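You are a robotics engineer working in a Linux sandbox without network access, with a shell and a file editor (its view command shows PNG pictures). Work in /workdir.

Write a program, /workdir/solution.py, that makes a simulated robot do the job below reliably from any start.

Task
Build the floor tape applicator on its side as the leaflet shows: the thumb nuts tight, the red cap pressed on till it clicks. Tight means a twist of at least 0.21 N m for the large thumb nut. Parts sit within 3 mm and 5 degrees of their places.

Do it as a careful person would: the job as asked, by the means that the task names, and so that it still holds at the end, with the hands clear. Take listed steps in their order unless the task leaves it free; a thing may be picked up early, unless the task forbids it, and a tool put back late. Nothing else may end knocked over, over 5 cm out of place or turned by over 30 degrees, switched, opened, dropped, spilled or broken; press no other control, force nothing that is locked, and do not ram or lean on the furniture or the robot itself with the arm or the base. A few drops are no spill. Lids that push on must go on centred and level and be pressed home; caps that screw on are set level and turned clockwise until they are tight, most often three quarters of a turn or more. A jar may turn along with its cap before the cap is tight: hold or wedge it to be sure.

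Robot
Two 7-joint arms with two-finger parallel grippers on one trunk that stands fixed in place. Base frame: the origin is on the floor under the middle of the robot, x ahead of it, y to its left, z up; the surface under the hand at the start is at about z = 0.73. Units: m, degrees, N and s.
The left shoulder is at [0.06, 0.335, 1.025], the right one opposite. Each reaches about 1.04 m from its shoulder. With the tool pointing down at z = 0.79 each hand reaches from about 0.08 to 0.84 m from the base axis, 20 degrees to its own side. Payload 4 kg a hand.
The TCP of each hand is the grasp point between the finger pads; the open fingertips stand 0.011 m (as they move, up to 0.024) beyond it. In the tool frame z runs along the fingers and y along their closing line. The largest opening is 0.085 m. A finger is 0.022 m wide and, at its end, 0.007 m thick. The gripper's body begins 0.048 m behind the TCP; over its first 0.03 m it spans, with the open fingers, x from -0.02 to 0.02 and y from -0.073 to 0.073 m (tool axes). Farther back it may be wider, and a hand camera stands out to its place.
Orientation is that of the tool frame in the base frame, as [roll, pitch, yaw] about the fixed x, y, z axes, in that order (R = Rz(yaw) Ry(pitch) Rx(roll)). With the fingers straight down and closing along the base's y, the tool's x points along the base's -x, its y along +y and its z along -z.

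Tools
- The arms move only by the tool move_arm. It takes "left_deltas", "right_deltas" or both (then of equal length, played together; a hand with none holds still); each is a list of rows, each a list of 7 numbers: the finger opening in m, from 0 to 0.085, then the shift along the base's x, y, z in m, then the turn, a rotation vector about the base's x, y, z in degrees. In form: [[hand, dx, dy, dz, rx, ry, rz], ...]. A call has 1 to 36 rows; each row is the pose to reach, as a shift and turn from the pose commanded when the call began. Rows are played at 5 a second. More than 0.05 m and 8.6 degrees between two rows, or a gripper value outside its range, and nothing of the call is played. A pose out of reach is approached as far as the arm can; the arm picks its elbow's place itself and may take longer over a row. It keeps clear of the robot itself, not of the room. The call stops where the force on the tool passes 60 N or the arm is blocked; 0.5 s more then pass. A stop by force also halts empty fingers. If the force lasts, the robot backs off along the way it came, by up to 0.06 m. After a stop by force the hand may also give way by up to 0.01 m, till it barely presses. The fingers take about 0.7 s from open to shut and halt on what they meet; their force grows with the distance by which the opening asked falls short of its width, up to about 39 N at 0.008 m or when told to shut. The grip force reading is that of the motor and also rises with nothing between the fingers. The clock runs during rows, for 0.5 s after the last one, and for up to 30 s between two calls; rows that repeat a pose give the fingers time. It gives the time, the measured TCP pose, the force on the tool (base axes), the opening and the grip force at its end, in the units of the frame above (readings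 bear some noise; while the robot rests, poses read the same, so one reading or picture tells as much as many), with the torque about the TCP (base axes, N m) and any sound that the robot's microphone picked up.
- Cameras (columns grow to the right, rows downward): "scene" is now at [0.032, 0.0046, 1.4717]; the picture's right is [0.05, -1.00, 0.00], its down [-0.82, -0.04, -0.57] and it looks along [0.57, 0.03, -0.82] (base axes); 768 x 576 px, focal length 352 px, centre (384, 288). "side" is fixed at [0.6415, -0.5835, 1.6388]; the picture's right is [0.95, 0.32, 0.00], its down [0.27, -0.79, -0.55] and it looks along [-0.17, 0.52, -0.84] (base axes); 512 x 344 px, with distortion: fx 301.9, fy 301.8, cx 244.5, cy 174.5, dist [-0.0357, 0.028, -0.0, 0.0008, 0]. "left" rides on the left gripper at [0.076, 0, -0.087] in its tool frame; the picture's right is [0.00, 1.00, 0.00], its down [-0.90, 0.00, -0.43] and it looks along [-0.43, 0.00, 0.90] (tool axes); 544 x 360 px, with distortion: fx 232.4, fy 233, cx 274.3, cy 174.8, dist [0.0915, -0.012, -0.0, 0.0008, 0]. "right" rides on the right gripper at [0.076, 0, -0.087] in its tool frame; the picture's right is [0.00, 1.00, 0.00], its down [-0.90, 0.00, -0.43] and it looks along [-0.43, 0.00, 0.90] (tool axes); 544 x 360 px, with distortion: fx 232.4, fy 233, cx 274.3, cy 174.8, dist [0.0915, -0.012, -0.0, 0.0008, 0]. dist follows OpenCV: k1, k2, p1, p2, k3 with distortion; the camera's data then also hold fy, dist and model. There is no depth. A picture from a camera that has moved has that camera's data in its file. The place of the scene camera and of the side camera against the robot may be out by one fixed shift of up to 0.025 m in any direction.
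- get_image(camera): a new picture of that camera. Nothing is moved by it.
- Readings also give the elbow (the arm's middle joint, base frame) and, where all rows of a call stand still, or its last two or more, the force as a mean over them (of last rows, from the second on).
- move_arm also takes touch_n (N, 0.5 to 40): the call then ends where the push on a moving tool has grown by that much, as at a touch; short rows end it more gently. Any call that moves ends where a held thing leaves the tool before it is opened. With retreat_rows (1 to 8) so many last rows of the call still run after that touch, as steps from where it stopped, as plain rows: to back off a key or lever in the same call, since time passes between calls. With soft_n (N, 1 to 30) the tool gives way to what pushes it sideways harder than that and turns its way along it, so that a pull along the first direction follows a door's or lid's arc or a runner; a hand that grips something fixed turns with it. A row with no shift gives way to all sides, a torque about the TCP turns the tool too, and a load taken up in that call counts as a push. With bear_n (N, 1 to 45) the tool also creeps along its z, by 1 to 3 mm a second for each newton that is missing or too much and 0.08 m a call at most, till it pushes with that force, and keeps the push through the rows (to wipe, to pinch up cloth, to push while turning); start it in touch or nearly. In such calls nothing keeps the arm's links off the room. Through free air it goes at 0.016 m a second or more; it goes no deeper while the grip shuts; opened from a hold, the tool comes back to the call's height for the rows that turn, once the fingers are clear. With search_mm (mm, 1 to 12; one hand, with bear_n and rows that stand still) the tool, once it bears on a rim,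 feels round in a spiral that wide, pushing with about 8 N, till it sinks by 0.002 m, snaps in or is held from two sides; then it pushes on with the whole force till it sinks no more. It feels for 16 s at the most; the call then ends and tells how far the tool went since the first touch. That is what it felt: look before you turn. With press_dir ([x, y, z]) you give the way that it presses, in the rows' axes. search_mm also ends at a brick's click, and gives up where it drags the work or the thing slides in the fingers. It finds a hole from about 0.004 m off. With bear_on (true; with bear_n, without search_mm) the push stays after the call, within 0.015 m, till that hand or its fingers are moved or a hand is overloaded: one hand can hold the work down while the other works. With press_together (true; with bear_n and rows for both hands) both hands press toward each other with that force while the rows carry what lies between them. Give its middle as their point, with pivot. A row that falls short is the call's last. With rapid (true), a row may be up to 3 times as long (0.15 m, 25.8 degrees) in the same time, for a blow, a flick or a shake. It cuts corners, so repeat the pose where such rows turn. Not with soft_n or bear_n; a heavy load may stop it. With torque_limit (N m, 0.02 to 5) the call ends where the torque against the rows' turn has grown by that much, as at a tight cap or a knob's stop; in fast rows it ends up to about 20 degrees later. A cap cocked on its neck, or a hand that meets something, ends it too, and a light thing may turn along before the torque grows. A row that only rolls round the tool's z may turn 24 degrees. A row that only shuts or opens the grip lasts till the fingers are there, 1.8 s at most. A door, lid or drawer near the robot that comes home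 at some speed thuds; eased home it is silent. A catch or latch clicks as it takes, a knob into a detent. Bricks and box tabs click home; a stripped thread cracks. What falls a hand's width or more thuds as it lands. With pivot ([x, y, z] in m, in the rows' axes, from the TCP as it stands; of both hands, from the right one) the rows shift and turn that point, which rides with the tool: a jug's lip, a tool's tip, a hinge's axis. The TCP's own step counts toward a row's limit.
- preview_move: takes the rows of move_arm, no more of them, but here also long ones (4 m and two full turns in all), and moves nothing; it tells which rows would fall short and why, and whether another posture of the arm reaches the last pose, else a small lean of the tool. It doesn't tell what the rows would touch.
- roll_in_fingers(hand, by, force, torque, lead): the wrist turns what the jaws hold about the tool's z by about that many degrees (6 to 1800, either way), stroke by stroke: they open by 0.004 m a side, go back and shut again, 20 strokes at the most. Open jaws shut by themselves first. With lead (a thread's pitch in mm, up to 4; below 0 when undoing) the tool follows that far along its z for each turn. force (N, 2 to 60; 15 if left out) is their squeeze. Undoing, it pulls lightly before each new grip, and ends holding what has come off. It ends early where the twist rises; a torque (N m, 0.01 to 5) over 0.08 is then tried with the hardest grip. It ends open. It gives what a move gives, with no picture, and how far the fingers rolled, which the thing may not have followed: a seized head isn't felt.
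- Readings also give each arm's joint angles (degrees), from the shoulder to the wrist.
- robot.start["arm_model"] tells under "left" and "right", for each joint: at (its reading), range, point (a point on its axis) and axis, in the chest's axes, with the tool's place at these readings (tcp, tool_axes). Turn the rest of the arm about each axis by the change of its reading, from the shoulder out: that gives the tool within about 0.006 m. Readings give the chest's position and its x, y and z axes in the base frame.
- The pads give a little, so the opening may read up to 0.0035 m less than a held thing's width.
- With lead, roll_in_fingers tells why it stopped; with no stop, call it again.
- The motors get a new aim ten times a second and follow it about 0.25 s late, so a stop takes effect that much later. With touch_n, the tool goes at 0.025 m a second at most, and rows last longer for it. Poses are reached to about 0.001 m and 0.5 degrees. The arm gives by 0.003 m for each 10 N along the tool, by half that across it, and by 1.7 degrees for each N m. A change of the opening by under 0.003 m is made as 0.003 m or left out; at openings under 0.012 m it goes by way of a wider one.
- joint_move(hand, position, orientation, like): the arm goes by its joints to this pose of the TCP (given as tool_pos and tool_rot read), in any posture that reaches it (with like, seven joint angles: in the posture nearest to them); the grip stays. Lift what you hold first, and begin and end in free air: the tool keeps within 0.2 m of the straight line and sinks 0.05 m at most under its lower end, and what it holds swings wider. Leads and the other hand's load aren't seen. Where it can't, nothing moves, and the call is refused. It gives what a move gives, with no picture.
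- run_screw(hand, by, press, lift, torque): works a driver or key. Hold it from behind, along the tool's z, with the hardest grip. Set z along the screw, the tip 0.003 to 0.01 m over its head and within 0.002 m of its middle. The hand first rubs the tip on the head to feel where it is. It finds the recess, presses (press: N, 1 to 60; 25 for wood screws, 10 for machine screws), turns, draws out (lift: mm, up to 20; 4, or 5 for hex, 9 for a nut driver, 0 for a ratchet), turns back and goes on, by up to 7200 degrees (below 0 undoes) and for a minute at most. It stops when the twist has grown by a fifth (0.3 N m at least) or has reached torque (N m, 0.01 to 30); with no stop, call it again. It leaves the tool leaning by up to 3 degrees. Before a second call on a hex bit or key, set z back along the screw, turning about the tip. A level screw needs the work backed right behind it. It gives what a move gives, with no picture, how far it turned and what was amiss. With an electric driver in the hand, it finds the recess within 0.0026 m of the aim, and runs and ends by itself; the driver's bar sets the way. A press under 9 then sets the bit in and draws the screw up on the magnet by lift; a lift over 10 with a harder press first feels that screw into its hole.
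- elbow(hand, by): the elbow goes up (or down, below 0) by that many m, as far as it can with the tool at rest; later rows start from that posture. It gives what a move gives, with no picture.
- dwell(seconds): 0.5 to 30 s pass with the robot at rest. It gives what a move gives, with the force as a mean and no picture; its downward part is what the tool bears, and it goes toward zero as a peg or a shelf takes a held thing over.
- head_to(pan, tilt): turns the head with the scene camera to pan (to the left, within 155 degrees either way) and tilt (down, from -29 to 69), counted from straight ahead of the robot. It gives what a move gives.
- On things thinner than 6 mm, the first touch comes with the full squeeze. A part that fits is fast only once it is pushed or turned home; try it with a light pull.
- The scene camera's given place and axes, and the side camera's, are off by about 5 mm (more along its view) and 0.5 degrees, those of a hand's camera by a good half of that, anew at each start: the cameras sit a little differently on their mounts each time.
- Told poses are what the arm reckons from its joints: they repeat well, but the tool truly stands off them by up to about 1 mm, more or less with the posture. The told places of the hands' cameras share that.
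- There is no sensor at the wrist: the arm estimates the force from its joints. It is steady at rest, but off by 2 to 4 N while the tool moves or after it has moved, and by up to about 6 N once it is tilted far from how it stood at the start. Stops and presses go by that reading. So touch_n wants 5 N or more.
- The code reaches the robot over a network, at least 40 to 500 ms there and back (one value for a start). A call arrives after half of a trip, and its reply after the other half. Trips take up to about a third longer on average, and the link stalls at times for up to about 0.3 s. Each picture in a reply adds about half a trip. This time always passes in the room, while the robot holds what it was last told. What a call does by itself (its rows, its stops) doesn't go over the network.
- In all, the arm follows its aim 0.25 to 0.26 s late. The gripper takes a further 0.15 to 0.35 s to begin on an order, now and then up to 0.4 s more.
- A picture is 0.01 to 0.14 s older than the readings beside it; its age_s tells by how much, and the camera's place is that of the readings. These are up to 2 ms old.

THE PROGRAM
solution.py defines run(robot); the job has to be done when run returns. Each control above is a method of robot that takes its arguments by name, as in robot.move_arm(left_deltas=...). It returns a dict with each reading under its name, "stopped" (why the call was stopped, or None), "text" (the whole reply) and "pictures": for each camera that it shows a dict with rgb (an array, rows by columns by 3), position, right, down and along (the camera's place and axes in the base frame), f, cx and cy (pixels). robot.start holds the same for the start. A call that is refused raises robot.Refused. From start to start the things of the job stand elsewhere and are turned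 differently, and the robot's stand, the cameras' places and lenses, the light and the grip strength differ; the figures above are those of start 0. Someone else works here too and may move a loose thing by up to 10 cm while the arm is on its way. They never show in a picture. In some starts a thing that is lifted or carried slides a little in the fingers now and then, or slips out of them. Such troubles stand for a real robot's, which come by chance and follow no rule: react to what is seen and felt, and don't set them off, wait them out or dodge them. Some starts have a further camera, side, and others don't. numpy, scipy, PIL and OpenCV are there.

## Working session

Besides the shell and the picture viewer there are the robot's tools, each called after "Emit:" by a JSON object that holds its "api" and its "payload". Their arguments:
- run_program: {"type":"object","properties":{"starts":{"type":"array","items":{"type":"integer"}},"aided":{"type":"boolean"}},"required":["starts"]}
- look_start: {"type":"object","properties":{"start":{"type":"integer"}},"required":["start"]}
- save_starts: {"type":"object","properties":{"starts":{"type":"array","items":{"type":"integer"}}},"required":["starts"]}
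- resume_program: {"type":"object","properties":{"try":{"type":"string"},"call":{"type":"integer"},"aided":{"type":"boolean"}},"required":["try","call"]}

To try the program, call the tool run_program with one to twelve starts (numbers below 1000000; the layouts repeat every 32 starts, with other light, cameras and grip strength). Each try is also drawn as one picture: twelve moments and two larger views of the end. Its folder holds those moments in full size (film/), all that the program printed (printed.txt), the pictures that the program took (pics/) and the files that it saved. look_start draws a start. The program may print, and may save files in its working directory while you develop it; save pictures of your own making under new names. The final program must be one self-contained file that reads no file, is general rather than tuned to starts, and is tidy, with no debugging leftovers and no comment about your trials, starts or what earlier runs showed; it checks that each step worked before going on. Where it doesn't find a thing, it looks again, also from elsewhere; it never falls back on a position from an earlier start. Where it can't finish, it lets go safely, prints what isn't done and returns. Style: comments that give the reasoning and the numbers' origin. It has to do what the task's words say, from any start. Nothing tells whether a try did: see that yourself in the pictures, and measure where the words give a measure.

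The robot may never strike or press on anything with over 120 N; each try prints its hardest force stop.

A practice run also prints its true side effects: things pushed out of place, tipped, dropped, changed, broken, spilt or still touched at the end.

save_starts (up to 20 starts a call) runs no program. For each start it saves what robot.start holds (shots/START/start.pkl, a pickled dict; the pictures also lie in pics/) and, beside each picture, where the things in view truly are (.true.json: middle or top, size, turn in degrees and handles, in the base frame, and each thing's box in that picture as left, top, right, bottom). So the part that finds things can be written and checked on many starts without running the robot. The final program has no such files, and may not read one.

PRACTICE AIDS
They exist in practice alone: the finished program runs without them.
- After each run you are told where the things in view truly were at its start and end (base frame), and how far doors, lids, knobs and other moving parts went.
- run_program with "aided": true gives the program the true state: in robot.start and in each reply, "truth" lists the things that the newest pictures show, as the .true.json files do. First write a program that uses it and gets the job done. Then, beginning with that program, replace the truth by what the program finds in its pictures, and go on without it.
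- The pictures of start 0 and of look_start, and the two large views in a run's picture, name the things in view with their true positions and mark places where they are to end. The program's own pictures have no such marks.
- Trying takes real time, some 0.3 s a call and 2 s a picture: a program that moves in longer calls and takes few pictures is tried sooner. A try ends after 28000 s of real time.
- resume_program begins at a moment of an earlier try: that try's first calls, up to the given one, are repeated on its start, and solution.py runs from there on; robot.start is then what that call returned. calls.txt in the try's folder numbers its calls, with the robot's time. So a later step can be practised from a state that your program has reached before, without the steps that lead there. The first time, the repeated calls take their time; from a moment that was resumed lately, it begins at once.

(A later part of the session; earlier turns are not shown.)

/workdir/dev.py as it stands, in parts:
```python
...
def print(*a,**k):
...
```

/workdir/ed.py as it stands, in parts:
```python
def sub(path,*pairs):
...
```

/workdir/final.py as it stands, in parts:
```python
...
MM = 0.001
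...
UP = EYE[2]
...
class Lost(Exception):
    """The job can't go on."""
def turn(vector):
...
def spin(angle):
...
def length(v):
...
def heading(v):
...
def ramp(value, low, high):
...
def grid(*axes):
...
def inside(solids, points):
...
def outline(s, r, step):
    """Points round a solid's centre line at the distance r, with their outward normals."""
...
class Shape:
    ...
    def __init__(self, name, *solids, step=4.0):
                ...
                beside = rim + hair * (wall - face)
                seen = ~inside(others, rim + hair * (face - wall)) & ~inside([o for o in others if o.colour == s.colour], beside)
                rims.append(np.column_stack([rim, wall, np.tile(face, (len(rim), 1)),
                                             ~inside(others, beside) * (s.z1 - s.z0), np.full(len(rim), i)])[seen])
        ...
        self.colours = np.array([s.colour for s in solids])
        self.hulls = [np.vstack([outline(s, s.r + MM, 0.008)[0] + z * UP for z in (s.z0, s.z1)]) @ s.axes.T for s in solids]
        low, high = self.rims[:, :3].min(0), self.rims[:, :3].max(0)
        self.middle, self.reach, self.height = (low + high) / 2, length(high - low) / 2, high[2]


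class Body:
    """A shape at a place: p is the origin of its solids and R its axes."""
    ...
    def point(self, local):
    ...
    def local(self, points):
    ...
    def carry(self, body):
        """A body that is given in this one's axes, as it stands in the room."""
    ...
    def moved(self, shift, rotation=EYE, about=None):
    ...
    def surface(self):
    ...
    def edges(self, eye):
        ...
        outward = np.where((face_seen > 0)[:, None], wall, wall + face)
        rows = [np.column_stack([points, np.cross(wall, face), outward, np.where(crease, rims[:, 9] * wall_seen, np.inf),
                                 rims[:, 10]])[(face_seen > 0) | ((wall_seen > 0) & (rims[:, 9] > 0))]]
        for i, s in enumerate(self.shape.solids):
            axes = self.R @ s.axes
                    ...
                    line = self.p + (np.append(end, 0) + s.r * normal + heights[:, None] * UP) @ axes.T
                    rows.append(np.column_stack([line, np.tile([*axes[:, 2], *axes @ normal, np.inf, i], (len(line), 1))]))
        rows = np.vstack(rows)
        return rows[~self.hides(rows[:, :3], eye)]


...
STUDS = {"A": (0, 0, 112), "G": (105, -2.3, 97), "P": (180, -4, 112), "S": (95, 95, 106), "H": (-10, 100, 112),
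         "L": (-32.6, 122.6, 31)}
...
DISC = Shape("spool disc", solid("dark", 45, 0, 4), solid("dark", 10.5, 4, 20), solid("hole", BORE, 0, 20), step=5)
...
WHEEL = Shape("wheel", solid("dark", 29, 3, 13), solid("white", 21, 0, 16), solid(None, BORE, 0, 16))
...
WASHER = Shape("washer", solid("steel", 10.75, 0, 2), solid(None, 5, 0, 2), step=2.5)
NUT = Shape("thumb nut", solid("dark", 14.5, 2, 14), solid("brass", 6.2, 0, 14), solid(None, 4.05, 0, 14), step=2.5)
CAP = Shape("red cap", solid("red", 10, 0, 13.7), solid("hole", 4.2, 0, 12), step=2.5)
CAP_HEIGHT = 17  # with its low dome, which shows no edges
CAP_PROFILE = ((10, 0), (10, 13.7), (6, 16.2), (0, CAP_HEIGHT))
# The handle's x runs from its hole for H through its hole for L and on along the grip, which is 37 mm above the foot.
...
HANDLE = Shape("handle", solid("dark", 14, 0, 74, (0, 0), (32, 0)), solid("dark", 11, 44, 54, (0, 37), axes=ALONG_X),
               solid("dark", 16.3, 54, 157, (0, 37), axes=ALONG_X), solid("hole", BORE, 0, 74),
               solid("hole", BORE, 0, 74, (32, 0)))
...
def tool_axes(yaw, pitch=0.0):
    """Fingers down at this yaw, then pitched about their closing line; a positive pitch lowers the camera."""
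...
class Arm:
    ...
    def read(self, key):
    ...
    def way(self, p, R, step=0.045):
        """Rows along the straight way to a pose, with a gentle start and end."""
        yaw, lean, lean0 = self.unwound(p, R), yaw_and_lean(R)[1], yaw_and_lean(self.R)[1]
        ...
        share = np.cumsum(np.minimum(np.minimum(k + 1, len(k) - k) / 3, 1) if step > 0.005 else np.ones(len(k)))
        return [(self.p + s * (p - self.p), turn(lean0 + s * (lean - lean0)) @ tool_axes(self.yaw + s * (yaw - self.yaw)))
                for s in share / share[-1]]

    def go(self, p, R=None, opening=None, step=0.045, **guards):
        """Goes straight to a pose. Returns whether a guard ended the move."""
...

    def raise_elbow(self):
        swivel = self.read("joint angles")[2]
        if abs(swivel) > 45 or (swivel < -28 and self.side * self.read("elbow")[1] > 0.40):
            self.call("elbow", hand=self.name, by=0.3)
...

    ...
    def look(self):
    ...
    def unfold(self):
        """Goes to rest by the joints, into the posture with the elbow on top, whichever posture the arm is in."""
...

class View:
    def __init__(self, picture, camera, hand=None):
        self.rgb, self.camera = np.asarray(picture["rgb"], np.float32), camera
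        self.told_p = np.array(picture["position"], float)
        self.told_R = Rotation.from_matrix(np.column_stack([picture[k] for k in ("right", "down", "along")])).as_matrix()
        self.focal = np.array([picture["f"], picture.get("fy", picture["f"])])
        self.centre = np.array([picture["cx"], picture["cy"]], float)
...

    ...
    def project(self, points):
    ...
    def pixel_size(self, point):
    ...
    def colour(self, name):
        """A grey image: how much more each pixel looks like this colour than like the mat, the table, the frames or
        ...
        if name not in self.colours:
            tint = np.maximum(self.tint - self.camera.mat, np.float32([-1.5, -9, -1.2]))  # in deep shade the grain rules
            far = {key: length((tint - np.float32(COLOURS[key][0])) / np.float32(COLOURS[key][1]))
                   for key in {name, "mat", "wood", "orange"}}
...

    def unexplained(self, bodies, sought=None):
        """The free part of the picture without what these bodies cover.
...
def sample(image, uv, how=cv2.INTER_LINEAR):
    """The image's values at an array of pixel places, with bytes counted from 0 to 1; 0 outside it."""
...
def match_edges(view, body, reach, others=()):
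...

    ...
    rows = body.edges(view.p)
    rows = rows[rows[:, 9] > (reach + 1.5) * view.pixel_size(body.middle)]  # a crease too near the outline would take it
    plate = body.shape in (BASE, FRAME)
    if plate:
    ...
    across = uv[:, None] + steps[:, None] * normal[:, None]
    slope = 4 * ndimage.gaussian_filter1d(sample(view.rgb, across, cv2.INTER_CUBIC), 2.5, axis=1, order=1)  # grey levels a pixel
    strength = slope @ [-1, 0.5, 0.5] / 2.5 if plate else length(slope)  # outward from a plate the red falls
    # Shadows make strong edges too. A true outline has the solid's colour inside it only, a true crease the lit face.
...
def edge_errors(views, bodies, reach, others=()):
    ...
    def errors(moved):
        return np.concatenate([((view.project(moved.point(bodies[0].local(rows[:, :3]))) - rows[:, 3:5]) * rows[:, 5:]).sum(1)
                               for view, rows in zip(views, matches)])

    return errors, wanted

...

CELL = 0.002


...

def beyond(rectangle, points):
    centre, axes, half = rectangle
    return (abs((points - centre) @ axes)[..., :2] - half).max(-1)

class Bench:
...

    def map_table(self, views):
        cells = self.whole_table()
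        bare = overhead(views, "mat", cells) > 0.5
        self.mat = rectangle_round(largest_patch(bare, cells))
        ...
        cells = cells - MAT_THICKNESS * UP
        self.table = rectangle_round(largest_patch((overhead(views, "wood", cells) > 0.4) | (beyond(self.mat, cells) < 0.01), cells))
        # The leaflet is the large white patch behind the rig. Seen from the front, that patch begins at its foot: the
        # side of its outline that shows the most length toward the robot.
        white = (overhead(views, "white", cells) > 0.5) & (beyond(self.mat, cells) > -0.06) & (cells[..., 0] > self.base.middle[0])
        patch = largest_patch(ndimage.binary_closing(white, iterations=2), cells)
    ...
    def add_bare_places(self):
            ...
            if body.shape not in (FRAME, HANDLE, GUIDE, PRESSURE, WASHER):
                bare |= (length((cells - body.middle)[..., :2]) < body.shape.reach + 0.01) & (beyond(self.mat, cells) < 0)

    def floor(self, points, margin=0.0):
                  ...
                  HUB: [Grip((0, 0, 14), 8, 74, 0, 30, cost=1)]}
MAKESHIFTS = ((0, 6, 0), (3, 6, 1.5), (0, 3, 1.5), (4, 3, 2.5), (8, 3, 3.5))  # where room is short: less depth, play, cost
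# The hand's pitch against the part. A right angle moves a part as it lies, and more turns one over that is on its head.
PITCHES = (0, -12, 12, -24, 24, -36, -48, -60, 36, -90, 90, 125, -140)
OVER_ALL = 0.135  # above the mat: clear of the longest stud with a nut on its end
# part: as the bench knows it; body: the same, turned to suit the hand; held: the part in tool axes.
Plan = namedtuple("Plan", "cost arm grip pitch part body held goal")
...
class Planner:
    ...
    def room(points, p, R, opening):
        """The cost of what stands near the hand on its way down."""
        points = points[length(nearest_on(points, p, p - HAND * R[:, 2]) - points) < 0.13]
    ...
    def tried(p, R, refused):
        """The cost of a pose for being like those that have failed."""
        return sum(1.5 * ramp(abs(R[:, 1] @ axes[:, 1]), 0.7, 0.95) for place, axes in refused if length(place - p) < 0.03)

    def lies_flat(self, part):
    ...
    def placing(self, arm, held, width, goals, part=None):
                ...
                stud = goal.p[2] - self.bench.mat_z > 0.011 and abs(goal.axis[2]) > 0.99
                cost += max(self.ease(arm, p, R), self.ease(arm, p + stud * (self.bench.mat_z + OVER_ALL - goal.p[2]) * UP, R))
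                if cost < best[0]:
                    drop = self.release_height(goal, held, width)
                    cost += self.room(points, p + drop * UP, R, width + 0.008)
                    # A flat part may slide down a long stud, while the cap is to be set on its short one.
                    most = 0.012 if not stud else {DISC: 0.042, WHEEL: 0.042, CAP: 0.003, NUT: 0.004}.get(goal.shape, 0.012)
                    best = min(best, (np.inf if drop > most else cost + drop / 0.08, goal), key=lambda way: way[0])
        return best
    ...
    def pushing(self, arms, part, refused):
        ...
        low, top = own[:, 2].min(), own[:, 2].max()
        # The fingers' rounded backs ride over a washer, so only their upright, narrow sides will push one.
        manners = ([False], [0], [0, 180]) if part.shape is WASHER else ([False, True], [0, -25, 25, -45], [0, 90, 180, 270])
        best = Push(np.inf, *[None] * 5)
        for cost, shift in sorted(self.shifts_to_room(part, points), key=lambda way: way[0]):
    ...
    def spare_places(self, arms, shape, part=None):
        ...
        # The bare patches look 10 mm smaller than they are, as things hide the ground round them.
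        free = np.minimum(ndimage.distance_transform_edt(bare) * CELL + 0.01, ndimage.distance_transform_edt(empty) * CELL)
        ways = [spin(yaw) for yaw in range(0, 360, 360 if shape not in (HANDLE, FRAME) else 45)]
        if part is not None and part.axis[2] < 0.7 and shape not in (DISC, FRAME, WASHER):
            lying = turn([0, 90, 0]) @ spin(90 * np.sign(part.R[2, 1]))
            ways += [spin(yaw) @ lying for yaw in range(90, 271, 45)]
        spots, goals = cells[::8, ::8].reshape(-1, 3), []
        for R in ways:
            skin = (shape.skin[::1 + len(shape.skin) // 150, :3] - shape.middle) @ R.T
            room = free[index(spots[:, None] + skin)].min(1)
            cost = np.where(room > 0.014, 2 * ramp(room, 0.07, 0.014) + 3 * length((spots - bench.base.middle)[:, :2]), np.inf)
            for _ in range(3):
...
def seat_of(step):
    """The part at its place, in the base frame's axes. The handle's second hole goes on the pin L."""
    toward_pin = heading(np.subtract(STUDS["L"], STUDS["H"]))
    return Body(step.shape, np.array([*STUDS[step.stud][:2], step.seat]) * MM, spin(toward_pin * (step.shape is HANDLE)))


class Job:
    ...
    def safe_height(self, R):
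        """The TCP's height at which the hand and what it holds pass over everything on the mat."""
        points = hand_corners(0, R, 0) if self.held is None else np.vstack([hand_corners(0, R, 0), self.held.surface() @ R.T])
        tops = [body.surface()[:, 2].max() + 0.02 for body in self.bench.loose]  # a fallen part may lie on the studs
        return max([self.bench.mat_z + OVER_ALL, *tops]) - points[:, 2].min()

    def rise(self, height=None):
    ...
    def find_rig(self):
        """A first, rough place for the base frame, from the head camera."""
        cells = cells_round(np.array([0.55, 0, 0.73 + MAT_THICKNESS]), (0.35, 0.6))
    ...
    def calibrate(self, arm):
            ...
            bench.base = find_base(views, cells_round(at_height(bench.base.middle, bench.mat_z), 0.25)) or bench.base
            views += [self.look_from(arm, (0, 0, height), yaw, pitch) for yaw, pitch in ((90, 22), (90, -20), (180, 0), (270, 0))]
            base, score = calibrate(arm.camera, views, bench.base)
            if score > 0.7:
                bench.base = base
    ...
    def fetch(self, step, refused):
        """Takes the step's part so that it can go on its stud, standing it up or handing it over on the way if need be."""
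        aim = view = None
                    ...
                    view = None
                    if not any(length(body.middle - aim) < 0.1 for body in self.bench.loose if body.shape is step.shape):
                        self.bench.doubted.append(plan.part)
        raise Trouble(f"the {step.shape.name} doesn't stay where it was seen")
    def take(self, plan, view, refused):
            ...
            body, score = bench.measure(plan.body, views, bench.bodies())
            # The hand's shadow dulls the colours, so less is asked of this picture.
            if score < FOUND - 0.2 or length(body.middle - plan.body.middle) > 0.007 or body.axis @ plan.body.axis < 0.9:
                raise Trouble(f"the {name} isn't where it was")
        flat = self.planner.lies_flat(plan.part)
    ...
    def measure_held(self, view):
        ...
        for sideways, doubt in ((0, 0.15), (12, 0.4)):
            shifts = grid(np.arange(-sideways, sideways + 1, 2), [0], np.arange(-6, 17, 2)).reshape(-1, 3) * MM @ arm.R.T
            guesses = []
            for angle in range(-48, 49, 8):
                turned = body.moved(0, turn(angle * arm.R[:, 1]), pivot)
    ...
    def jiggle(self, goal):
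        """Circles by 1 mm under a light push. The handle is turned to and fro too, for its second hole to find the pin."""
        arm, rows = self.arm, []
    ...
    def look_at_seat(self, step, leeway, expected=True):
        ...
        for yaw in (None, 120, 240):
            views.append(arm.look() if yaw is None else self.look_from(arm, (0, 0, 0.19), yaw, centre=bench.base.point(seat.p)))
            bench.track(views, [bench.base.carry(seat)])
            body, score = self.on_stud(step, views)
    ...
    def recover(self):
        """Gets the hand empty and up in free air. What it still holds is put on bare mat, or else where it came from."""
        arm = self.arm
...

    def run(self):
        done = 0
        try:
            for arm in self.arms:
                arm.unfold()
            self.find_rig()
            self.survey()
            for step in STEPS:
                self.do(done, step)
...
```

```bash
cd /workdir && export OMP_NUM_THREADS=1 && rm -rf src_pre && cp -r src src_pre && cat > x.py <<'EOF'
from ed import *
sub('b_shapes.py',
'''                seen = ~inside(others, rim + hair * (face - wall)) & ~inside([o for o in others if o.colour == s.colour], beside)
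''','''                alike = [other for other in others if other.colour == s.colour]
                seen = ~inside(others, rim + hair * (face - wall)) & ~inside(alike, beside)
''',
'''        self.hulls = [np.vstack([outline(s, s.r + MM, 0.008)[0] + z * UP for z in (s.z0, s.z1)]) @ s.axes.T for s in solids]
''','''        self.hulls = [np.vstack([outline(s, s.r + MM, 0.008)[0] + z * UP for z in (s.z0, s.z1)]) @ s.axes.T
                      for s in solids]
''',
'''        rows = [np.column_stack([points, np.cross(wall, face), outward, np.where(crease, rims[:, 9] * wall_seen, np.inf),
                                 rims[:, 10]])[(face_seen > 0) | ((wall_seen > 0) & (rims[:, 9] > 0))]]
''','''        width = np.where(crease, rims[:, 9] * wall_seen, np.inf)
        shown = (face_seen > 0) | ((wall_seen > 0) & (rims[:, 9] > 0))
        rows = [np.column_stack([points, np.cross(wall, face), outward, width, rims[:, 10]])[shown]]
''',
'''                    rows.append(np.column_stack([line, np.tile([*axes[:, 2], *axes @ normal, np.inf, i], (len(line), 1))]))
''','''                    details = np.tile([*axes[:, 2], *axes @ normal, np.inf, i], (len(line), 1))
                    rows.append(np.column_stack([line, details]))
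''',
'CAP_PROFILE = ((10, 0), (10, 13.7), (6, 16.2), (0, CAP_HEIGHT))','CAP_PROFILE = ((10, 0), (10, 13.7), (6, 16.2), (0, CAP_HEIGHT))  # radius and height')
sub('c_arm.py',
'''        return [(self.p + s * (p - self.p), turn(lean0 + s * (lean - lean0)) @ tool_axes(self.yaw + s * (yaw - self.yaw)))
''','''        return [(self.p + s * (p - self.p),
                 turn(lean0 + s * (lean - lean0)) @ tool_axes(self.yaw + s * (yaw - self.yaw)))
''',
'''"""Rows along the straight way to a pose, with a gentle start and end."""''',
'''"""Rows along the straight way to a pose, with a gentle start and end. A row may be 50 mm and 8.6 degrees."""''',
'''    def raise_elbow(self):
''','''    def raise_elbow(self):
        """Puts the elbow back on top once it has swung far round, or stands out 70 mm past the shoulder."""
''')
sub('d_view.py',
'''        self.told_R = Rotation.from_matrix(np.column_stack([picture[k] for k in ("right", "down", "along")])).as_matrix()
''','''        axes = np.column_stack([picture[key] for key in ("right", "down", "along")])
        self.told_R = Rotation.from_matrix(axes).as_matrix()
''',
'''class View:
''','''class View:
    """A picture with its camera's place. For a hand camera, hand is the TCP's place and axes and the fingers' gap."""

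''',
'''            tint = np.maximum(self.tint - self.camera.mat, np.float32([-1.5, -9, -1.2]))  # in deep shade the grain rules
''','''            tint = np.maximum(self.tint - self.camera.mat, np.float32([-1.5, -9, -1.2]))  # below that it is all grain
''',
'''    rows = rows[rows[:, 9] > (reach + 1.5) * view.pixel_size(body.middle)]  # a crease too near the outline would take it
''','''    # A crease too near the outline would be mistaken for it.
    rows = rows[rows[:, 9] > (reach + 1.5) * view.pixel_size(body.middle)]
''',
'''    slope = 4 * ndimage.gaussian_filter1d(sample(view.rgb, across, cv2.INTER_CUBIC), 2.5, axis=1, order=1)  # grey levels a pixel
''','''    # In grey levels a pixel, from four samples a pixel.
    slope = 4 * ndimage.gaussian_filter1d(sample(view.rgb, across, cv2.INTER_CUBIC), 2.5, axis=1, order=1)
''',
'''        return np.concatenate([((view.project(moved.point(bodies[0].local(rows[:, :3]))) - rows[:, 3:5]) * rows[:, 5:]).sum(1)
                               for view, rows in zip(views, matches)])
''','''        return np.concatenate([
            ((view.project(moved.point(bodies[0].local(rows[:, :3]))) - rows[:, 3:5]) * rows[:, 5:]).sum(1)
            for view, rows in zip(views, matches)])
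''',
'CELL = 0.002\n','CELL = 0.002  # of overhead images: two pixels of a hand camera from a quarter of a metre\n')
sub('e_bench.py',
'''        self.table = rectangle_round(largest_patch((overhead(views, "wood", cells) > 0.4) | (beyond(self.mat, cells) < 0.01), cells))
''','''        off_mat = beyond(self.mat, cells)
        self.table = rectangle_round(largest_patch((overhead(views, "wood", cells) > 0.4) | (off_mat < 0.01), cells))
''',
'''& (beyond(self.mat, cells) > -0.06) &''','''& (off_mat > -0.06) &''',
'''                bare |= (length((cells - body.middle)[..., :2]) < body.shape.reach + 0.01) & (beyond(self.mat, cells) < 0)
''','''                under = length((cells - body.middle)[..., :2]) < body.shape.reach + 0.01
                bare |= under & (beyond(self.mat, cells) < 0)
''',
'''    def map_table(self, views):
''','''    def map_table(self, views):
        """Finds the outlines of the mat and the table, the bare places on the mat, and the leaflet."""
''',
'''def beyond(rectangle, points):
''','''def beyond(rectangle, points):
    """How far points lie outside a rectangle; below zero inside it."""
''')
sub('f_plan.py',
'''MAKESHIFTS = ((0, 6, 0), (3, 6, 1.5), (0, 3, 1.5), (4, 3, 2.5), (8, 3, 3.5))  # where room is short: less depth, play, cost
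''','''# Where room is short: by how much less the fingertips reach, the play that is left, and the cost.
MAKESHIFTS = ((0, 6, 0), (3, 6, 1.5), (0, 3, 1.5), (4, 3, 2.5), (8, 3, 3.5))
''',
'''        return sum(1.5 * ramp(abs(R[:, 1] @ axes[:, 1]), 0.7, 0.95) for place, axes in refused if length(place - p) < 0.03)
''','''        return sum(1.5 * ramp(abs(R[:, 1] @ axes[:, 1]), 0.7, 0.95) for q, axes in refused if length(q - p) < 0.03)
''',
'''                cost += max(self.ease(arm, p, R), self.ease(arm, p + stud * (self.bench.mat_z + OVER_ALL - goal.p[2]) * UP, R))
''','''                over = p + stud * (self.bench.mat_z + OVER_ALL - goal.p[2]) * UP
                cost += max(self.ease(arm, p, R), self.ease(arm, over, R))
''',
'''                    # A flat part may slide down a long stud, while the cap is to be set on its short one.
                    most = 0.012 if not stud else {DISC: 0.042, WHEEL: 0.042, CAP: 0.003, NUT: 0.004}.get(goal.shape, 0.012)
''','''                    most = SLIDES.get(goal.shape, SHORT_DROP) if stud else SHORT_DROP
''',
'''# part: as the bench knows it;''','''# From how far above its place a part may be let go. A flat one has to slide down a stud that is longer than the
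# fingers, while the cap and the nuts are to be set on the studs' ends.
SHORT_DROP, SLIDES = 0.012, {DISC: 0.042, WHEEL: 0.042, CAP: 0.003, NUT: 0.004}
# part: as the bench knows it;''',
'''        # The fingers' rounded backs ride over a washer, so only their upright, narrow sides will push one.
        manners = ([False], [0], [0, 180]) if part.shape is WASHER else ([False, True], [0, -25, 25, -45], [0, 90, 180, 270])
''','''        manners = [False, True], [0, -25, 25, -45], [0, 90, 180, 270]
        if part.shape is WASHER:  # the fingers' rounded backs would ride over it, so their narrow sides have to push
            manners = [False], [0], [0, 180]
''',
'''        free = np.minimum(ndimage.distance_transform_edt(bare) * CELL + 0.01, ndimage.distance_transform_edt(empty) * CELL)
''','''        free = np.minimum(ndimage.distance_transform_edt(bare) * CELL + 0.01,
                          ndimage.distance_transform_edt(empty) * CELL)
''',
'''        spots, goals = cells[::8, ::8].reshape(-1, 3), []
''','''        spots, goals = cells[::8, ::8].reshape(-1, 3), []
        far = length((spots - bench.base.middle)[:, :2])
''','''3 * length((spots - bench.base.middle)[:, :2]), np.inf)''','''3 * far, np.inf)''',
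'''"""The cost of what stands near the hand on its way down."""''','''"""The cost of what stands near the hand on its way down. The pictures may err by 1.5 mm."""''')
sub('g_job.py',
'''    toward_pin = heading(np.subtract(STUDS["L"], STUDS["H"]))
    return Body(step.shape, np.array([*STUDS[step.stud][:2], step.seat]) * MM, spin(toward_pin * (step.shape is HANDLE)))
''','''    yaw = heading(np.subtract(STUDS["L"], STUDS["H"])) if step.shape is HANDLE else 0
    return Body(step.shape, np.array([*STUDS[step.stud][:2], step.seat]) * MM, spin(yaw))
''',
'''        points = hand_corners(0, R, 0) if self.held is None else np.vstack([hand_corners(0, R, 0), self.held.surface() @ R.T])
''','''        points = hand_corners(0, R, 0)
        if self.held is not None:
            points = np.vstack([points, self.held.surface() @ R.T])
''',
'''            views += [self.look_from(arm, (0, 0, height), yaw, pitch) for yaw, pitch in ((90, 22), (90, -20), (180, 0), (270, 0))]
''','''            views += [self.look_from(arm, (0, 0, height), yaw, pitch)
                      for yaw, pitch in ((90, 22), (90, -20), (180, 0), (270, 0))]
''',
'''"""Takes the step's part so that it can go on its stud, standing it up or handing it over on the way if need be."""''',
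'''"""Takes the step's part so that it can go on its stud, first standing it up or handing it over if need be."""''',
'''                    if not any(length(body.middle - aim) < 0.1 for body in self.bench.loose if body.shape is step.shape):
''','''                    alike = [body for body in self.bench.loose if body.shape is step.shape]
                    if not any(length(body.middle - aim) < 0.1 for body in alike):
''',
'''            # The hand's shadow dulls the colours, so less is asked of this picture.
            if score < FOUND - 0.2 or length(body.middle - plan.body.middle) > 0.007 or body.axis @ plan.body.axis < 0.9:
''','''            moved = length(body.middle - plan.body.middle) > 0.007 or body.axis @ plan.body.axis < 0.9
            if moved or score < FOUND - 0.2:  # the hand's shadow dulls the colours, so less is asked of this picture
''',
'''            shifts = grid(np.arange(-sideways, sideways + 1, 2), [0], np.arange(-6, 17, 2)).reshape(-1, 3) * MM @ arm.R.T
            guesses = []
''','''            shifts = grid(range(-sideways, sideways + 1, 2), [0], range(-6, 17, 2)).reshape(-1, 3) * MM @ arm.R.T
            guesses = []
''',
'''"""Circles by 1 mm under a light push. The handle is turned to and fro too, for its second hole to find the pin."""''',
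'''"""Circles by 1 mm under a light push. The handle also turns to and fro, for its second hole to find the pin."""''',
'''            views.append(arm.look() if yaw is None else self.look_from(arm, (0, 0, 0.19), yaw, centre=bench.base.point(seat.p)))
''','''            centre = bench.base.point(seat.p)
            views.append(arm.look() if yaw is None else self.look_from(arm, (0, 0, 0.19), yaw, centre=centre))
''',
'''"""Gets the hand empty and up in free air. What it still holds is put on bare mat, or else where it came from."""''',
'''"""Gets the hand empty and up in free air. What it holds is put on bare mat, or else where it came from."""''',
'''    def run(self):
        done = 0
        try:
            for arm in self.arms:
                arm.unfold()
            self.find_rig()
            self.survey()
''','''    def prepare(self):
        """Finds the rig and the parts. The rig may be moved while the cameras are calibrated on it."""
        for arm in self.arms:
            arm.unfold()
        for _ in range(3):
            try:
                self.park()
                self.find_rig()
                self.survey()
                return
            except Trouble as trouble:
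                print(f"Looking round: {trouble}")
        raise Lost("the table couldn't be surveyed")

    def run(self):
        done = 0
        try:
            self.prepare()
''',
'''"""A first, rough place for the base frame, from the head camera."""''','''"""A first, rough place for the base frame, from the head camera. The table's top is about 0.73 m high."""''')
EOF
python3 x.py && ./build.sh && awk 'length>120{print FILENAME":"FNR":"length": "$0}' src/*.py; grep -n -B3 "^# ------" final.py | grep -c . ; python3 - <<'EOF'
import re
s=open('/workdir/final.py').read()
for m in re.finditer(r'(\n+)# -{50,}\n# (\w.*)',s): print(len(m[1]),m[2])
import ast,builtins
t=ast.parse(s); names={n.id for n in ast.walk(t) if isinstance(n,ast.Name) and isinstance(n.ctx,ast.Load)}|{n.attr for n in ast.walk(t) if isinstance(n,ast.Attribute) and isinstance(n.ctx,ast.Load)}
defs={n.name for n in ast.walk(t) if isinstance(n,(ast.FunctionDef,ast.ClassDef))}|{n.id for n in ast.walk(t) if isinstance(n,ast.Name) and isinstance(n.ctx,ast.Store)}|{n.attr for n in ast.walk(t) if isinstance(n,ast.Attribute) and isinstance(n.ctx,ast.Store)}
print('unused',defs-names)
args={a.arg for n in ast.walk(t) if isinstance(n,ast.arguments) for a in n.args+n.kwonlyargs+[x for x in (n.vararg,n.kwarg) if x]}
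print('undefined',{n.id for n in ast.walk(t) if isinstance(n,ast.Name) and isinstance(n.ctx,ast.Load)}-defs-args-set(dir(builtins)))
EOF
```

```text
41
3 Shapes
3 The arms
3 Pictures
3 What is on the table
3 Choosing a grip
3 The job
unused {'__init__', '_'}
undefined {'least_squares', 'Rotation', 'np', 'namedtuple', 'cKDTree', 'trouble', 'cv2', 'refusal', 'product', 'ndimage'}
```

```bash
cd /workdir && rm -rf src_032 && cp -r src src_032
```

```text
(no output)
```

Emit:
{"api": "run_program", "payload": {"starts": [48,52,38,46,43,34]}}

```text
start 48: the program ran to its end; ended at 1527 s after 730 calls; force stops 0; side effects: none; picture: runs/032_start48/film.png
truly, at the start (base frame, m): applicator wheel middle [0.731, 0.428, 0.738], turned -85.0 degrees; applicator wheel middle [0.672, 0.324, 0.748], turned -30.0 degrees; axle spacer middle [0.638, 0.127, 0.761], turned 1.0 degrees; pressure roller middle [0.397, -0.255, 0.777], turned -57.0 degrees; guide roller middle [0.497, -0.338, 0.777], turned 7.0 degrees; spool disc middle [0.578, -0.23, 0.75], turned -90.0 degrees; blue court tape roll middle [0.387, -0.383, 0.765], turned -130.0 degrees; spool hub middle [0.578, -0.355, 0.765], turned -90.0 degrees; applicator handle middle [0.573, 0.364, 0.777], turned -90.0 degrees; side frame middle [0.446, 0.345, 0.752], turned -90.0 degrees; steel washer middle [0.668, 0.005, 0.749], turned -90.0 degrees; steel washer middle [0.668, -0.05, 0.749], turned -90.0 degrees; steel washer middle [0.668, -0.105, 0.749], turned -90.0 degrees; large thumb nut middle [0.68, -0.153, 0.747], turned 173.0 degrees; large thumb nut middle [0.676, -0.215, 0.747], turned 21.0 degrees; large thumb nut middle [0.668, -0.301, 0.747], turned -90.0 degrees
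truly, at the end (base frame, m): applicator wheel middle [0.434, 0.096, 0.818], turned -82.0 degrees; applicator wheel middle [0.434, 0.096, 0.76], turned -12.0 degrees; axle spacer middle [0.434, 0.096, 0.789], turned 20.0 degrees; pressure roller middle [0.438, -0.084, 0.789], turned -69.0 degrees; guide roller middle [0.437, -0.009, 0.789], turned -50.0 degrees; spool disc middle [0.532, 0.005, 0.762], turned -58.0 degrees; blue court tape roll middle [0.534, 0.006, 0.781], turned -91.0 degrees; spool hub middle [0.533, 0.005, 0.801], turned -57.0 degrees; applicator handle middle [0.581, 0.163, 0.789], turned 48.0 degrees; side frame middle [0.486, 0.013, 0.83], turned -87.0 degrees; steel washer middle [0.534, 0.11, 0.835], turned -97.0 degrees; steel washer middle [0.438, -0.084, 0.835], turned -35.0 degrees; steel washer middle [0.435, 0.097, 0.835], turned 152.0 degrees; large thumb nut middle [0.534, 0.111, 0.843], turned 86.0 degrees; large thumb nut middle [0.438, -0.084, 0.844], turned 24.0 degrees; large thumb nut middle [0.434, 0.096, 0.844], turned -58.0 degrees
thumb nut on A: the thumb nut isn't where it was
The applicator is built.

start 52: the program ran to its end; ended at 1588 s after 984 calls; force stops 0; side effects: none; picture: runs/032_start52/film.png
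truly, at the start (base frame, m): applicator wheel middle [0.777, 0.322, 0.738], turned 13.0 degrees; applicator wheel middle [0.77, 0.215, 0.743], turned -114.0 degrees; axle spacer middle [0.696, -0.007, 0.761], turned -177.0 degrees; pressure roller middle [0.481, -0.338, 0.777], turned -118.0 degrees; guide roller middle [0.434, -0.412, 0.777], turned -132.0 degrees; spool disc middle [0.627, -0.321, 0.75], turned -6.0 degrees; blue court tape roll middle [0.473, -0.512, 0.765], turned 72.0 degrees; spool hub middle [0.628, -0.455, 0.765], turned -90.0 degrees; applicator handle middle [0.623, 0.264, 0.777], turned -90.0 degrees; side frame middle [0.496, 0.245, 0.752], turned -90.0 degrees; steel washer middle [0.718, -0.095, 0.749], turned -90.0 degrees; steel washer middle [0.718, -0.15, 0.749], turned -90.0 degrees; steel washer middle [0.718, -0.205, 0.749], turned -90.0 degrees; large thumb nut middle [0.668, -0.061, 0.747], turned 165.0 degrees; large thumb nut middle [0.718, -0.338, 0.747], turned -90.0 degrees; large thumb nut middle [0.718, -0.401, 0.747], turned -90.0 degrees
truly, at the end (base frame, m): applicator wheel middle [0.488, 0.001, 0.818], turned -2.0 degrees; applicator wheel middle [0.489, 0.002, 0.76], turned -99.0 degrees; axle spacer middle [0.488, 0.002, 0.789], turned 92.0 degrees; pressure roller middle [0.485, -0.178, 0.789], turned -133.0 degrees; guide roller middle [0.487, -0.103, 0.789], turned -176.0 degrees; spool disc middle [0.583, -0.093, 0.762], turned 23.0 degrees; blue court tape roll middle [0.584, -0.093, 0.781], turned 102.0 degrees; spool hub middle [0.584, -0.093, 0.801], turned 90.0 degrees; applicator handle middle [0.638, 0.063, 0.789], turned 46.0 degrees; side frame middle [0.537, -0.083, 0.83], turned -89.0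 degrees; steel washer middle [0.589, 0.012, 0.835], turned -174.0 degrees; steel washer middle [0.485, -0.178, 0.835], turned -38.0 degrees; steel washer middle [0.488, 0.002, 0.835], turned 151.0 degrees; large thumb nut middle [0.488, 0.002, 0.844], turned 109.0 degrees; large thumb nut middle [0.485, -0.178, 0.844], turned -92.0 degrees; large thumb nut middle [0.588, 0.012, 0.843], turned -136.0 degrees
red cap on S: there was no room to grip the red cap
The nut on P may not be tight: the fingers slip on it at 0.27 N m.
thumb nut on P: the thumb nut on P isn't home
The applicator is built.

start 38: the program ran to its end; ended at 785 s after 418 calls; force stops 0; side effects: none; picture: runs/032_start38/film.png
truly, at the start (base frame, m): applicator wheel middle [0.703, 0.37, 0.748], turned -90.0 degrees; applicator wheel middle [0.739, 0.27, 0.748], turned -162.0 degrees; axle spacer middle [0.772, 0.204, 0.738], turned -88.0 degrees; pressure roller middle [0.532, -0.186, 0.777], turned 92.0 degrees; guide roller middle [0.434, -0.135, 0.777], turned -149.0 degrees; spool disc middle [0.628, -0.28, 0.75], turned -90.0 degrees; blue court tape roll middle [0.474, -0.308, 0.765], turned -42.0 degrees; spool hub middle [0.628, -0.405, 0.765], turned -90.0 degrees; applicator handle middle [0.623, 0.314, 0.777], turned -90.0 degrees; side frame middle [0.496, 0.295, 0.752], turned -90.0 degrees; steel washer middle [0.718, -0.045, 0.749], turned -90.0 degrees; steel washer middle [0.718, -0.1, 0.749], turned -90.0 degrees; steel washer middle [0.718, -0.155, 0.749], turned -90.0 degrees; large thumb nut middle [0.726, -0.201, 0.747], turned 13.0 degrees; large thumb nut middle [0.718, -0.288, 0.747], turned -90.0 degrees; large thumb nut middle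 [0.755, -0.348, 0.744], turned 164.0 degrees
truly, at the end (base frame, m): applicator wheel middle [0.487, 0.049, 0.76], turned -149.0 degrees; applicator wheel middle [0.739, 0.27, 0.748], turned -162.0 degrees; axle spacer middle [0.487, 0.05, 0.789], turned 59.0 degrees; pressure roller middle [0.532, -0.186, 0.777], turned 92.0 degrees; guide roller middle [0.486, -0.055, 0.789], turned -151.0 degrees; spool disc middle [0.582, -0.045, 0.762], turned 49.0 degrees; blue court tape roll middle [0.585, -0.045, 0.781], turned -43.0 degrees; spool hub middle [0.628, -0.405, 0.765], turned -90.0 degrees; applicator handle middle [0.623, 0.314, 0.777], turned -90.0 degrees; side frame middle [0.496, 0.295, 0.752], turned -90.0 degrees; steel washer middle [0.718, -0.045, 0.749], turned -90.0 degrees; steel washer middle [0.718, -0.1, 0.749], turned -90.0 degrees; steel washer middle [0.718, -0.155, 0.749], turned -90.0 degrees; large thumb nut middle [0.726, -0.201, 0.747], turned 13.0 degrees; large thumb nut middle [0.718, -0.288, 0.747], turned -90.0 degrees; large thumb nut middle [0.755, -0.348, 0.744], turned 164.0 degrees
spacer on A: the spacer isn't on its stud
spacer on A: the spacer isn't where it was
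Stopped: no spacer is to be found. Not done: spacer on A, spool hub on S, wheel on A, handle on H, pressure roller on P, side frame on A, washer on A, washer on P, washer on H, red cap on S, thumb nut on A, thumb nut on P, thumb nut on H

start 46: the program ran to its end; ended at 632 s after 359 calls; force stops 0; side effects: none; picture: runs/032_start46/film.png
truly, at the start (base frame, m): applicator wheel middle [0.674, 0.127, 0.748], turned -92.0 degrees; applicator wheel middle [0.711, 0.286, 0.745], turned -170.0 degrees; axle spacer middle [0.669, 0.04, 0.761], turned 170.0 degrees; pressure roller middle [0.484, -0.19, 0.777], turned -99.0 degrees; guide roller middle [0.381, -0.145, 0.777], turned 2.0 degrees; spool disc middle [0.578, -0.28, 0.75], turned -90.0 degrees; blue court tape roll middle [0.382, -0.413, 0.765], turned -22.0 degrees; spool hub middle [0.564, -0.393, 0.765], turned 85.0 degrees; applicator handle middle [0.553, 0.4, 0.764], turned -96.0 degrees; side frame middle [0.446, 0.295, 0.752], turned -90.0 degrees; steel washer middle [0.668, -0.045, 0.749], turned -90.0 degrees; steel washer middle [0.668, -0.1, 0.749], turned -90.0 degrees; steel washer middle [0.668, -0.155, 0.749], turned -90.0 degrees; large thumb nut middle [0.614, -0.162, 0.747], turned -168.0 degrees; large thumb nut middle [0.668, -0.288, 0.747], turned -90.0 degrees; large thumb nut middle [0.667, -0.375, 0.747], turned -177.0 degrees
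truly, at the end (base frame, m): applicator wheel middle [0.437, 0.049, 0.76], turned -78.0 degrees; applicator wheel middle [0.436, 0.049, 0.818], turned 126.0 degrees; axle spacer middle [0.437, 0.049, 0.789], turned -176.0 degrees; pressure roller middle [0.484, -0.19, 0.777], turned -99.0 degrees; guide roller middle [0.435, -0.055, 0.789], turned -13.0 degrees; spool disc middle [0.532, -0.045, 0.762], turned -60.0 degrees; blue court tape roll middle [0.532, -0.044, 0.781], turned 8.0 degrees; spool hub middle [0.532, -0.045, 0.801], turned 115.0 degrees; applicator handle middle [0.562, -0.171, 0.772], turned -45.0 degrees; side frame middle [0.446, 0.295, 0.752], turned -90.0 degrees; steel washer middle [0.668, -0.045, 0.749], turned -90.0 degrees; steel washer middle [0.668, -0.1, 0.749], turned -90.0 degrees; steel washer middle [0.668, -0.155, 0.749], turned -90.0 degrees; large thumb nut middle [0.614, -0.162, 0.747], turned -168.0 degrees; large thumb nut middle [0.668, -0.288, 0.747], turned -90.0 degrees; large thumb nut middle [0.667, -0.375, 0.747], turned -177.0 degrees
wheel on A: the wheel isn't where it was
handle on H: the handle isn't where it was
handle on H: the handle isn't where it was
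handle on H: the handle doesn't go on its stud
handle on H: the left arm fell short by 17 mm and 0 degrees
handle on H: the left arm fell short by 17 mm and 0 degrees
handle on H: the left arm fell short by 16 mm and 1 degrees
handle on H: the left arm fell short by 17 mm and 1 degrees
handle on H: the left arm fell short by 16 mm and 1 degrees
handle on H: the left arm fell short by 17 mm and 1 degrees
handle on H: the left arm fell short by 16 mm and 1 degrees
handle on H: the left arm fell short by 16 mm and 0 degrees
handle on H: the left arm fell short by 15 mm and 0 degrees
handle on H: the left arm fell short by 14 mm and 0 degrees
handle on H: the left arm fell short by 13 mm and 0 degrees
Stopped: the handle couldn't be put on H. Not done: handle on H, pressure roller on P, side frame on A, washer on A, washer on P, washer on H, red cap on S, thumb nut on A, thumb nut on P, thumb nut on H
While withdrawing: the left arm fell short by 13 mm and 1 degrees

start 43: the program ran to its end; ended at 779 s after 407 calls; force stops 0; side effects: none; picture: runs/032_start43/film.png
truly, at the start (base frame, m): applicator wheel middle [0.703, 0.37, 0.748], turned -90.0 degrees; applicator wheel middle [0.78, 0.282, 0.738], turned -67.0 degrees; axle spacer middle [0.746, 0.089, 0.761], turned -123.0 degrees; pressure roller middle [0.536, -0.203, 0.777], turned -4.0 degrees; guide roller middle [0.438, -0.123, 0.777], turned 117.0 degrees; spool disc middle [0.628, -0.28, 0.75], turned -90.0 degrees; blue court tape roll middle [0.451, -0.399, 0.765], turned 52.0 degrees; spool hub middle [0.627, -0.392, 0.765], turned 3.0 degrees; applicator handle middle [0.623, 0.314, 0.777], turned -90.0 degrees; side frame middle [0.496, 0.295, 0.752], turned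 -90.0 degrees; steel washer middle [0.718, -0.045, 0.749], turned -90.0 degrees; steel washer middle [0.718, -0.1, 0.749], turned -90.0 degrees; steel washer middle [0.718, -0.155, 0.749], turned -90.0 degrees; large thumb nut middle [0.772, -0.348, 0.737], turned -49.0 degrees; large thumb nut middle [0.718, -0.288, 0.747], turned -90.0 degrees; large thumb nut middle [0.718, -0.351, 0.747], turned -90.0 degrees
truly, at the end (base frame, m): applicator wheel middle [0.488, 0.05, 0.76], turned -90.0 degrees; applicator wheel middle [0.78, 0.282, 0.738], turned -67.0 degrees; axle spacer middle [0.488, 0.051, 0.789], turned -105.0 degrees; pressure roller middle [0.536, -0.203, 0.777], turned -4.0 degrees; guide roller middle [0.486, -0.055, 0.789], turned 24.0 degrees; spool disc middle [0.583, -0.045, 0.762], turned 33.0 degrees; blue court tape roll middle [0.584, -0.046, 0.781], turned 37.0 degrees; spool hub middle [0.627, -0.392, 0.765], turned 3.0 degrees; applicator handle middle [0.623, 0.314, 0.777], turned -90.0 degrees; side frame middle [0.496, 0.295, 0.752], turned -90.0 degrees; steel washer middle [0.718, -0.045, 0.749], turned -90.0 degrees; steel washer middle [0.718, -0.1, 0.749], turned -90.0 degrees; steel washer middle [0.718, -0.155, 0.749], turned -90.0 degrees; large thumb nut middle [0.772, -0.348, 0.737], turned -49.0 degrees; large thumb nut middle [0.718, -0.288, 0.747], turned -90.0 degrees; large thumb nut middle [0.718, -0.351, 0.747], turned -90.0 degrees
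spacer on A: the spacer isn't on its stud
spacer on A: the spacer isn't where it was
spacer on A: the spacer isn't where it was
spacer on A: there was no room to grip the spacer
spacer on A: there was no room to grip the spacer
Stopped: no spacer is to be found. Not done: spacer on A, spool hub on S, wheel on A, handle on H, pressure roller on P, side frame on A, washer on A, washer on P, washer on H, red cap on S, thumb nut on A, thumb nut on P, thumb nut on H

start 34: the program ran to its end; ended at 1367 s after 687 calls; force stops 0; side effects: none; picture: runs/032_start34/film.png
truly, at the start (base frame, m): applicator wheel middle [0.603, 0.32, 0.748], turned -90.0 degrees; applicator wheel middle [0.603, 0.23, 0.748], turned -90.0 degrees; axle spacer middle [0.598, -0.028, 0.761], turned 68.0 degrees; pressure roller middle [0.377, -0.253, 0.777], turned -50.0 degrees; guide roller middle [0.367, -0.333, 0.777], turned 51.0 degrees; spool disc middle [0.528, -0.33, 0.75], turned -90.0 degrees; blue court tape roll middle [0.351, -0.513, 0.765], turned 114.0 degrees; spool hub middle [0.528, -0.455, 0.765], turned -90.0 degrees; applicator handle middle [0.523, 0.264, 0.777], turned -90.0 degrees; side frame middle [0.396, 0.245, 0.752], turned -90.0 degrees; steel washer middle [0.618, -0.095, 0.749], turned -90.0 degrees; steel washer middle [0.618, -0.15, 0.749], turned -90.0 degrees; steel washer middle [0.618, -0.205, 0.749], turned -90.0 degrees; large thumb nut middle [0.559, -0.16, 0.747], turned 1.0 degrees; large thumb nut middle [0.618, -0.338, 0.747], turned -90.0 degrees; large thumb nut middle [0.644, -0.462, 0.747], turned -137.0 degrees
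truly, at the end (base frame, m): applicator wheel middle [0.387, -0.001, 0.76], turned -88.0 degrees; applicator wheel middle [0.388, -0.001, 0.818], turned -88.0 degrees; axle spacer middle [0.388, -0.002, 0.789], turned -81.0 degrees; pressure roller middle [0.39, -0.181, 0.789], turned -61.0 degrees; guide roller middle [0.389, -0.106, 0.789], turned 37.0 degrees; spool disc middle [0.485, -0.093, 0.762], turned 144.0 degrees; blue court tape roll middle [0.485, -0.093, 0.781], turned 162.0 degrees; spool hub middle [0.485, -0.093, 0.801], turned 61.0 degrees; applicator handle middle [0.535, 0.064, 0.789], turned 47.0 degrees; side frame middle [0.439, -0.084, 0.83], turned -88.0 degrees; steel washer middle [0.487, 0.012, 0.835], turned 174.0 degrees; steel washer middle [0.389, -0.181, 0.835], turned -35.0 degrees; steel washer middle [0.388, -0.001, 0.835], turned 152.0 degrees; large thumb nut middle [0.487, 0.012, 0.843], turned -48.0 degrees; large thumb nut middle [0.387, -0.002, 0.844], turned 153.0 degrees; large thumb nut middle [0.39, -0.182, 0.844], turned -90.0 degrees
spool disc on S: the spool disc isn't where it was
The applicator is built.
```

```bash
cd /workdir && for r in 031_start{16,17,18,19,20} 032_start{48,52,38,46,43,34}; do echo $r $(awk '/^===/{n=$2} n==4' runs/$r/log.txt | grep -B2 "on_stud" | grep -v "track\|^--" | head -6 | sed -E 's/\([0-9.]+s\)//; s/# on_stud//' | tr -d '\n'); done
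```

```text
031_start16 [153] look left 0.77
031_start17 [177] look left 0.65 [179] look left 0.72
031_start18 [153] look left 0.72
031_start19 [153] look right 0.78
031_start20 [156] look right 0.72
032_start48 [153] look left 0.77
032_start52 [164] look right 0.65 [167] look right 0.67 [170] look right 0.75
032_start38 [179] look right 0.4 [182] look right 0.42 [185] look right 0.48
032_start46 [154] look left 0.82
032_start43 [155] look left 0.55 [157] look left 0.63 [160] look left 0.48
032_start34 [168] look right 0.8
```

```bash
cd /workdir && export OMP_NUM_THREADS=1 && cat > t48.py <<'EOF'
from rl import *
import sys
ims=[];lab=[]
for spec in sys.argv[1:]:
    run,ns=spec.split(':'); b,V,D=restore(run,4); seat=b.base.carry(seat_of(STEPS[4]))
    for n in map(int,ns.split(',')):
        v=V(n); size=v.pixel_size(seat.middle); uv=v.project(seat.middle)+grid(*[np.linspace(-0.035,0.035,200)/size]*2)
        im=sample(v.rgb,uv).transpose(1,0,2); m=sample(v.colour('steel'),uv).T
        ims.append(np.vstack([im,np.dstack([m*255]*3)]).astype(np.uint8))
        rig=b.rig(); masks=[v.unexplained(b.studs())]
        body,e=fit([v],seat,(.5,.5,.5,0,0,0),others=rig); print(run,n,round(e,2),likeness([v],masks,body).round(2))
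cv2.imwrite('v/a.png',np.hstack(ims)[...,::-1])
EOF
python3 t48.py 032_start38:179,182,185 032_start43:155,157,160 032_start46:154
```

```text
032_start38 179 0.43 [-0.11]
032_start38 182 0.65 [-0.4]
032_start38 185 0.73 [0.04]
032_start43 155 0.72 [0.]
032_start43 157 0.72 [0.06]
032_start43 160 0.66 [-0.66]
032_start46 154 0.7 [0.11]
```

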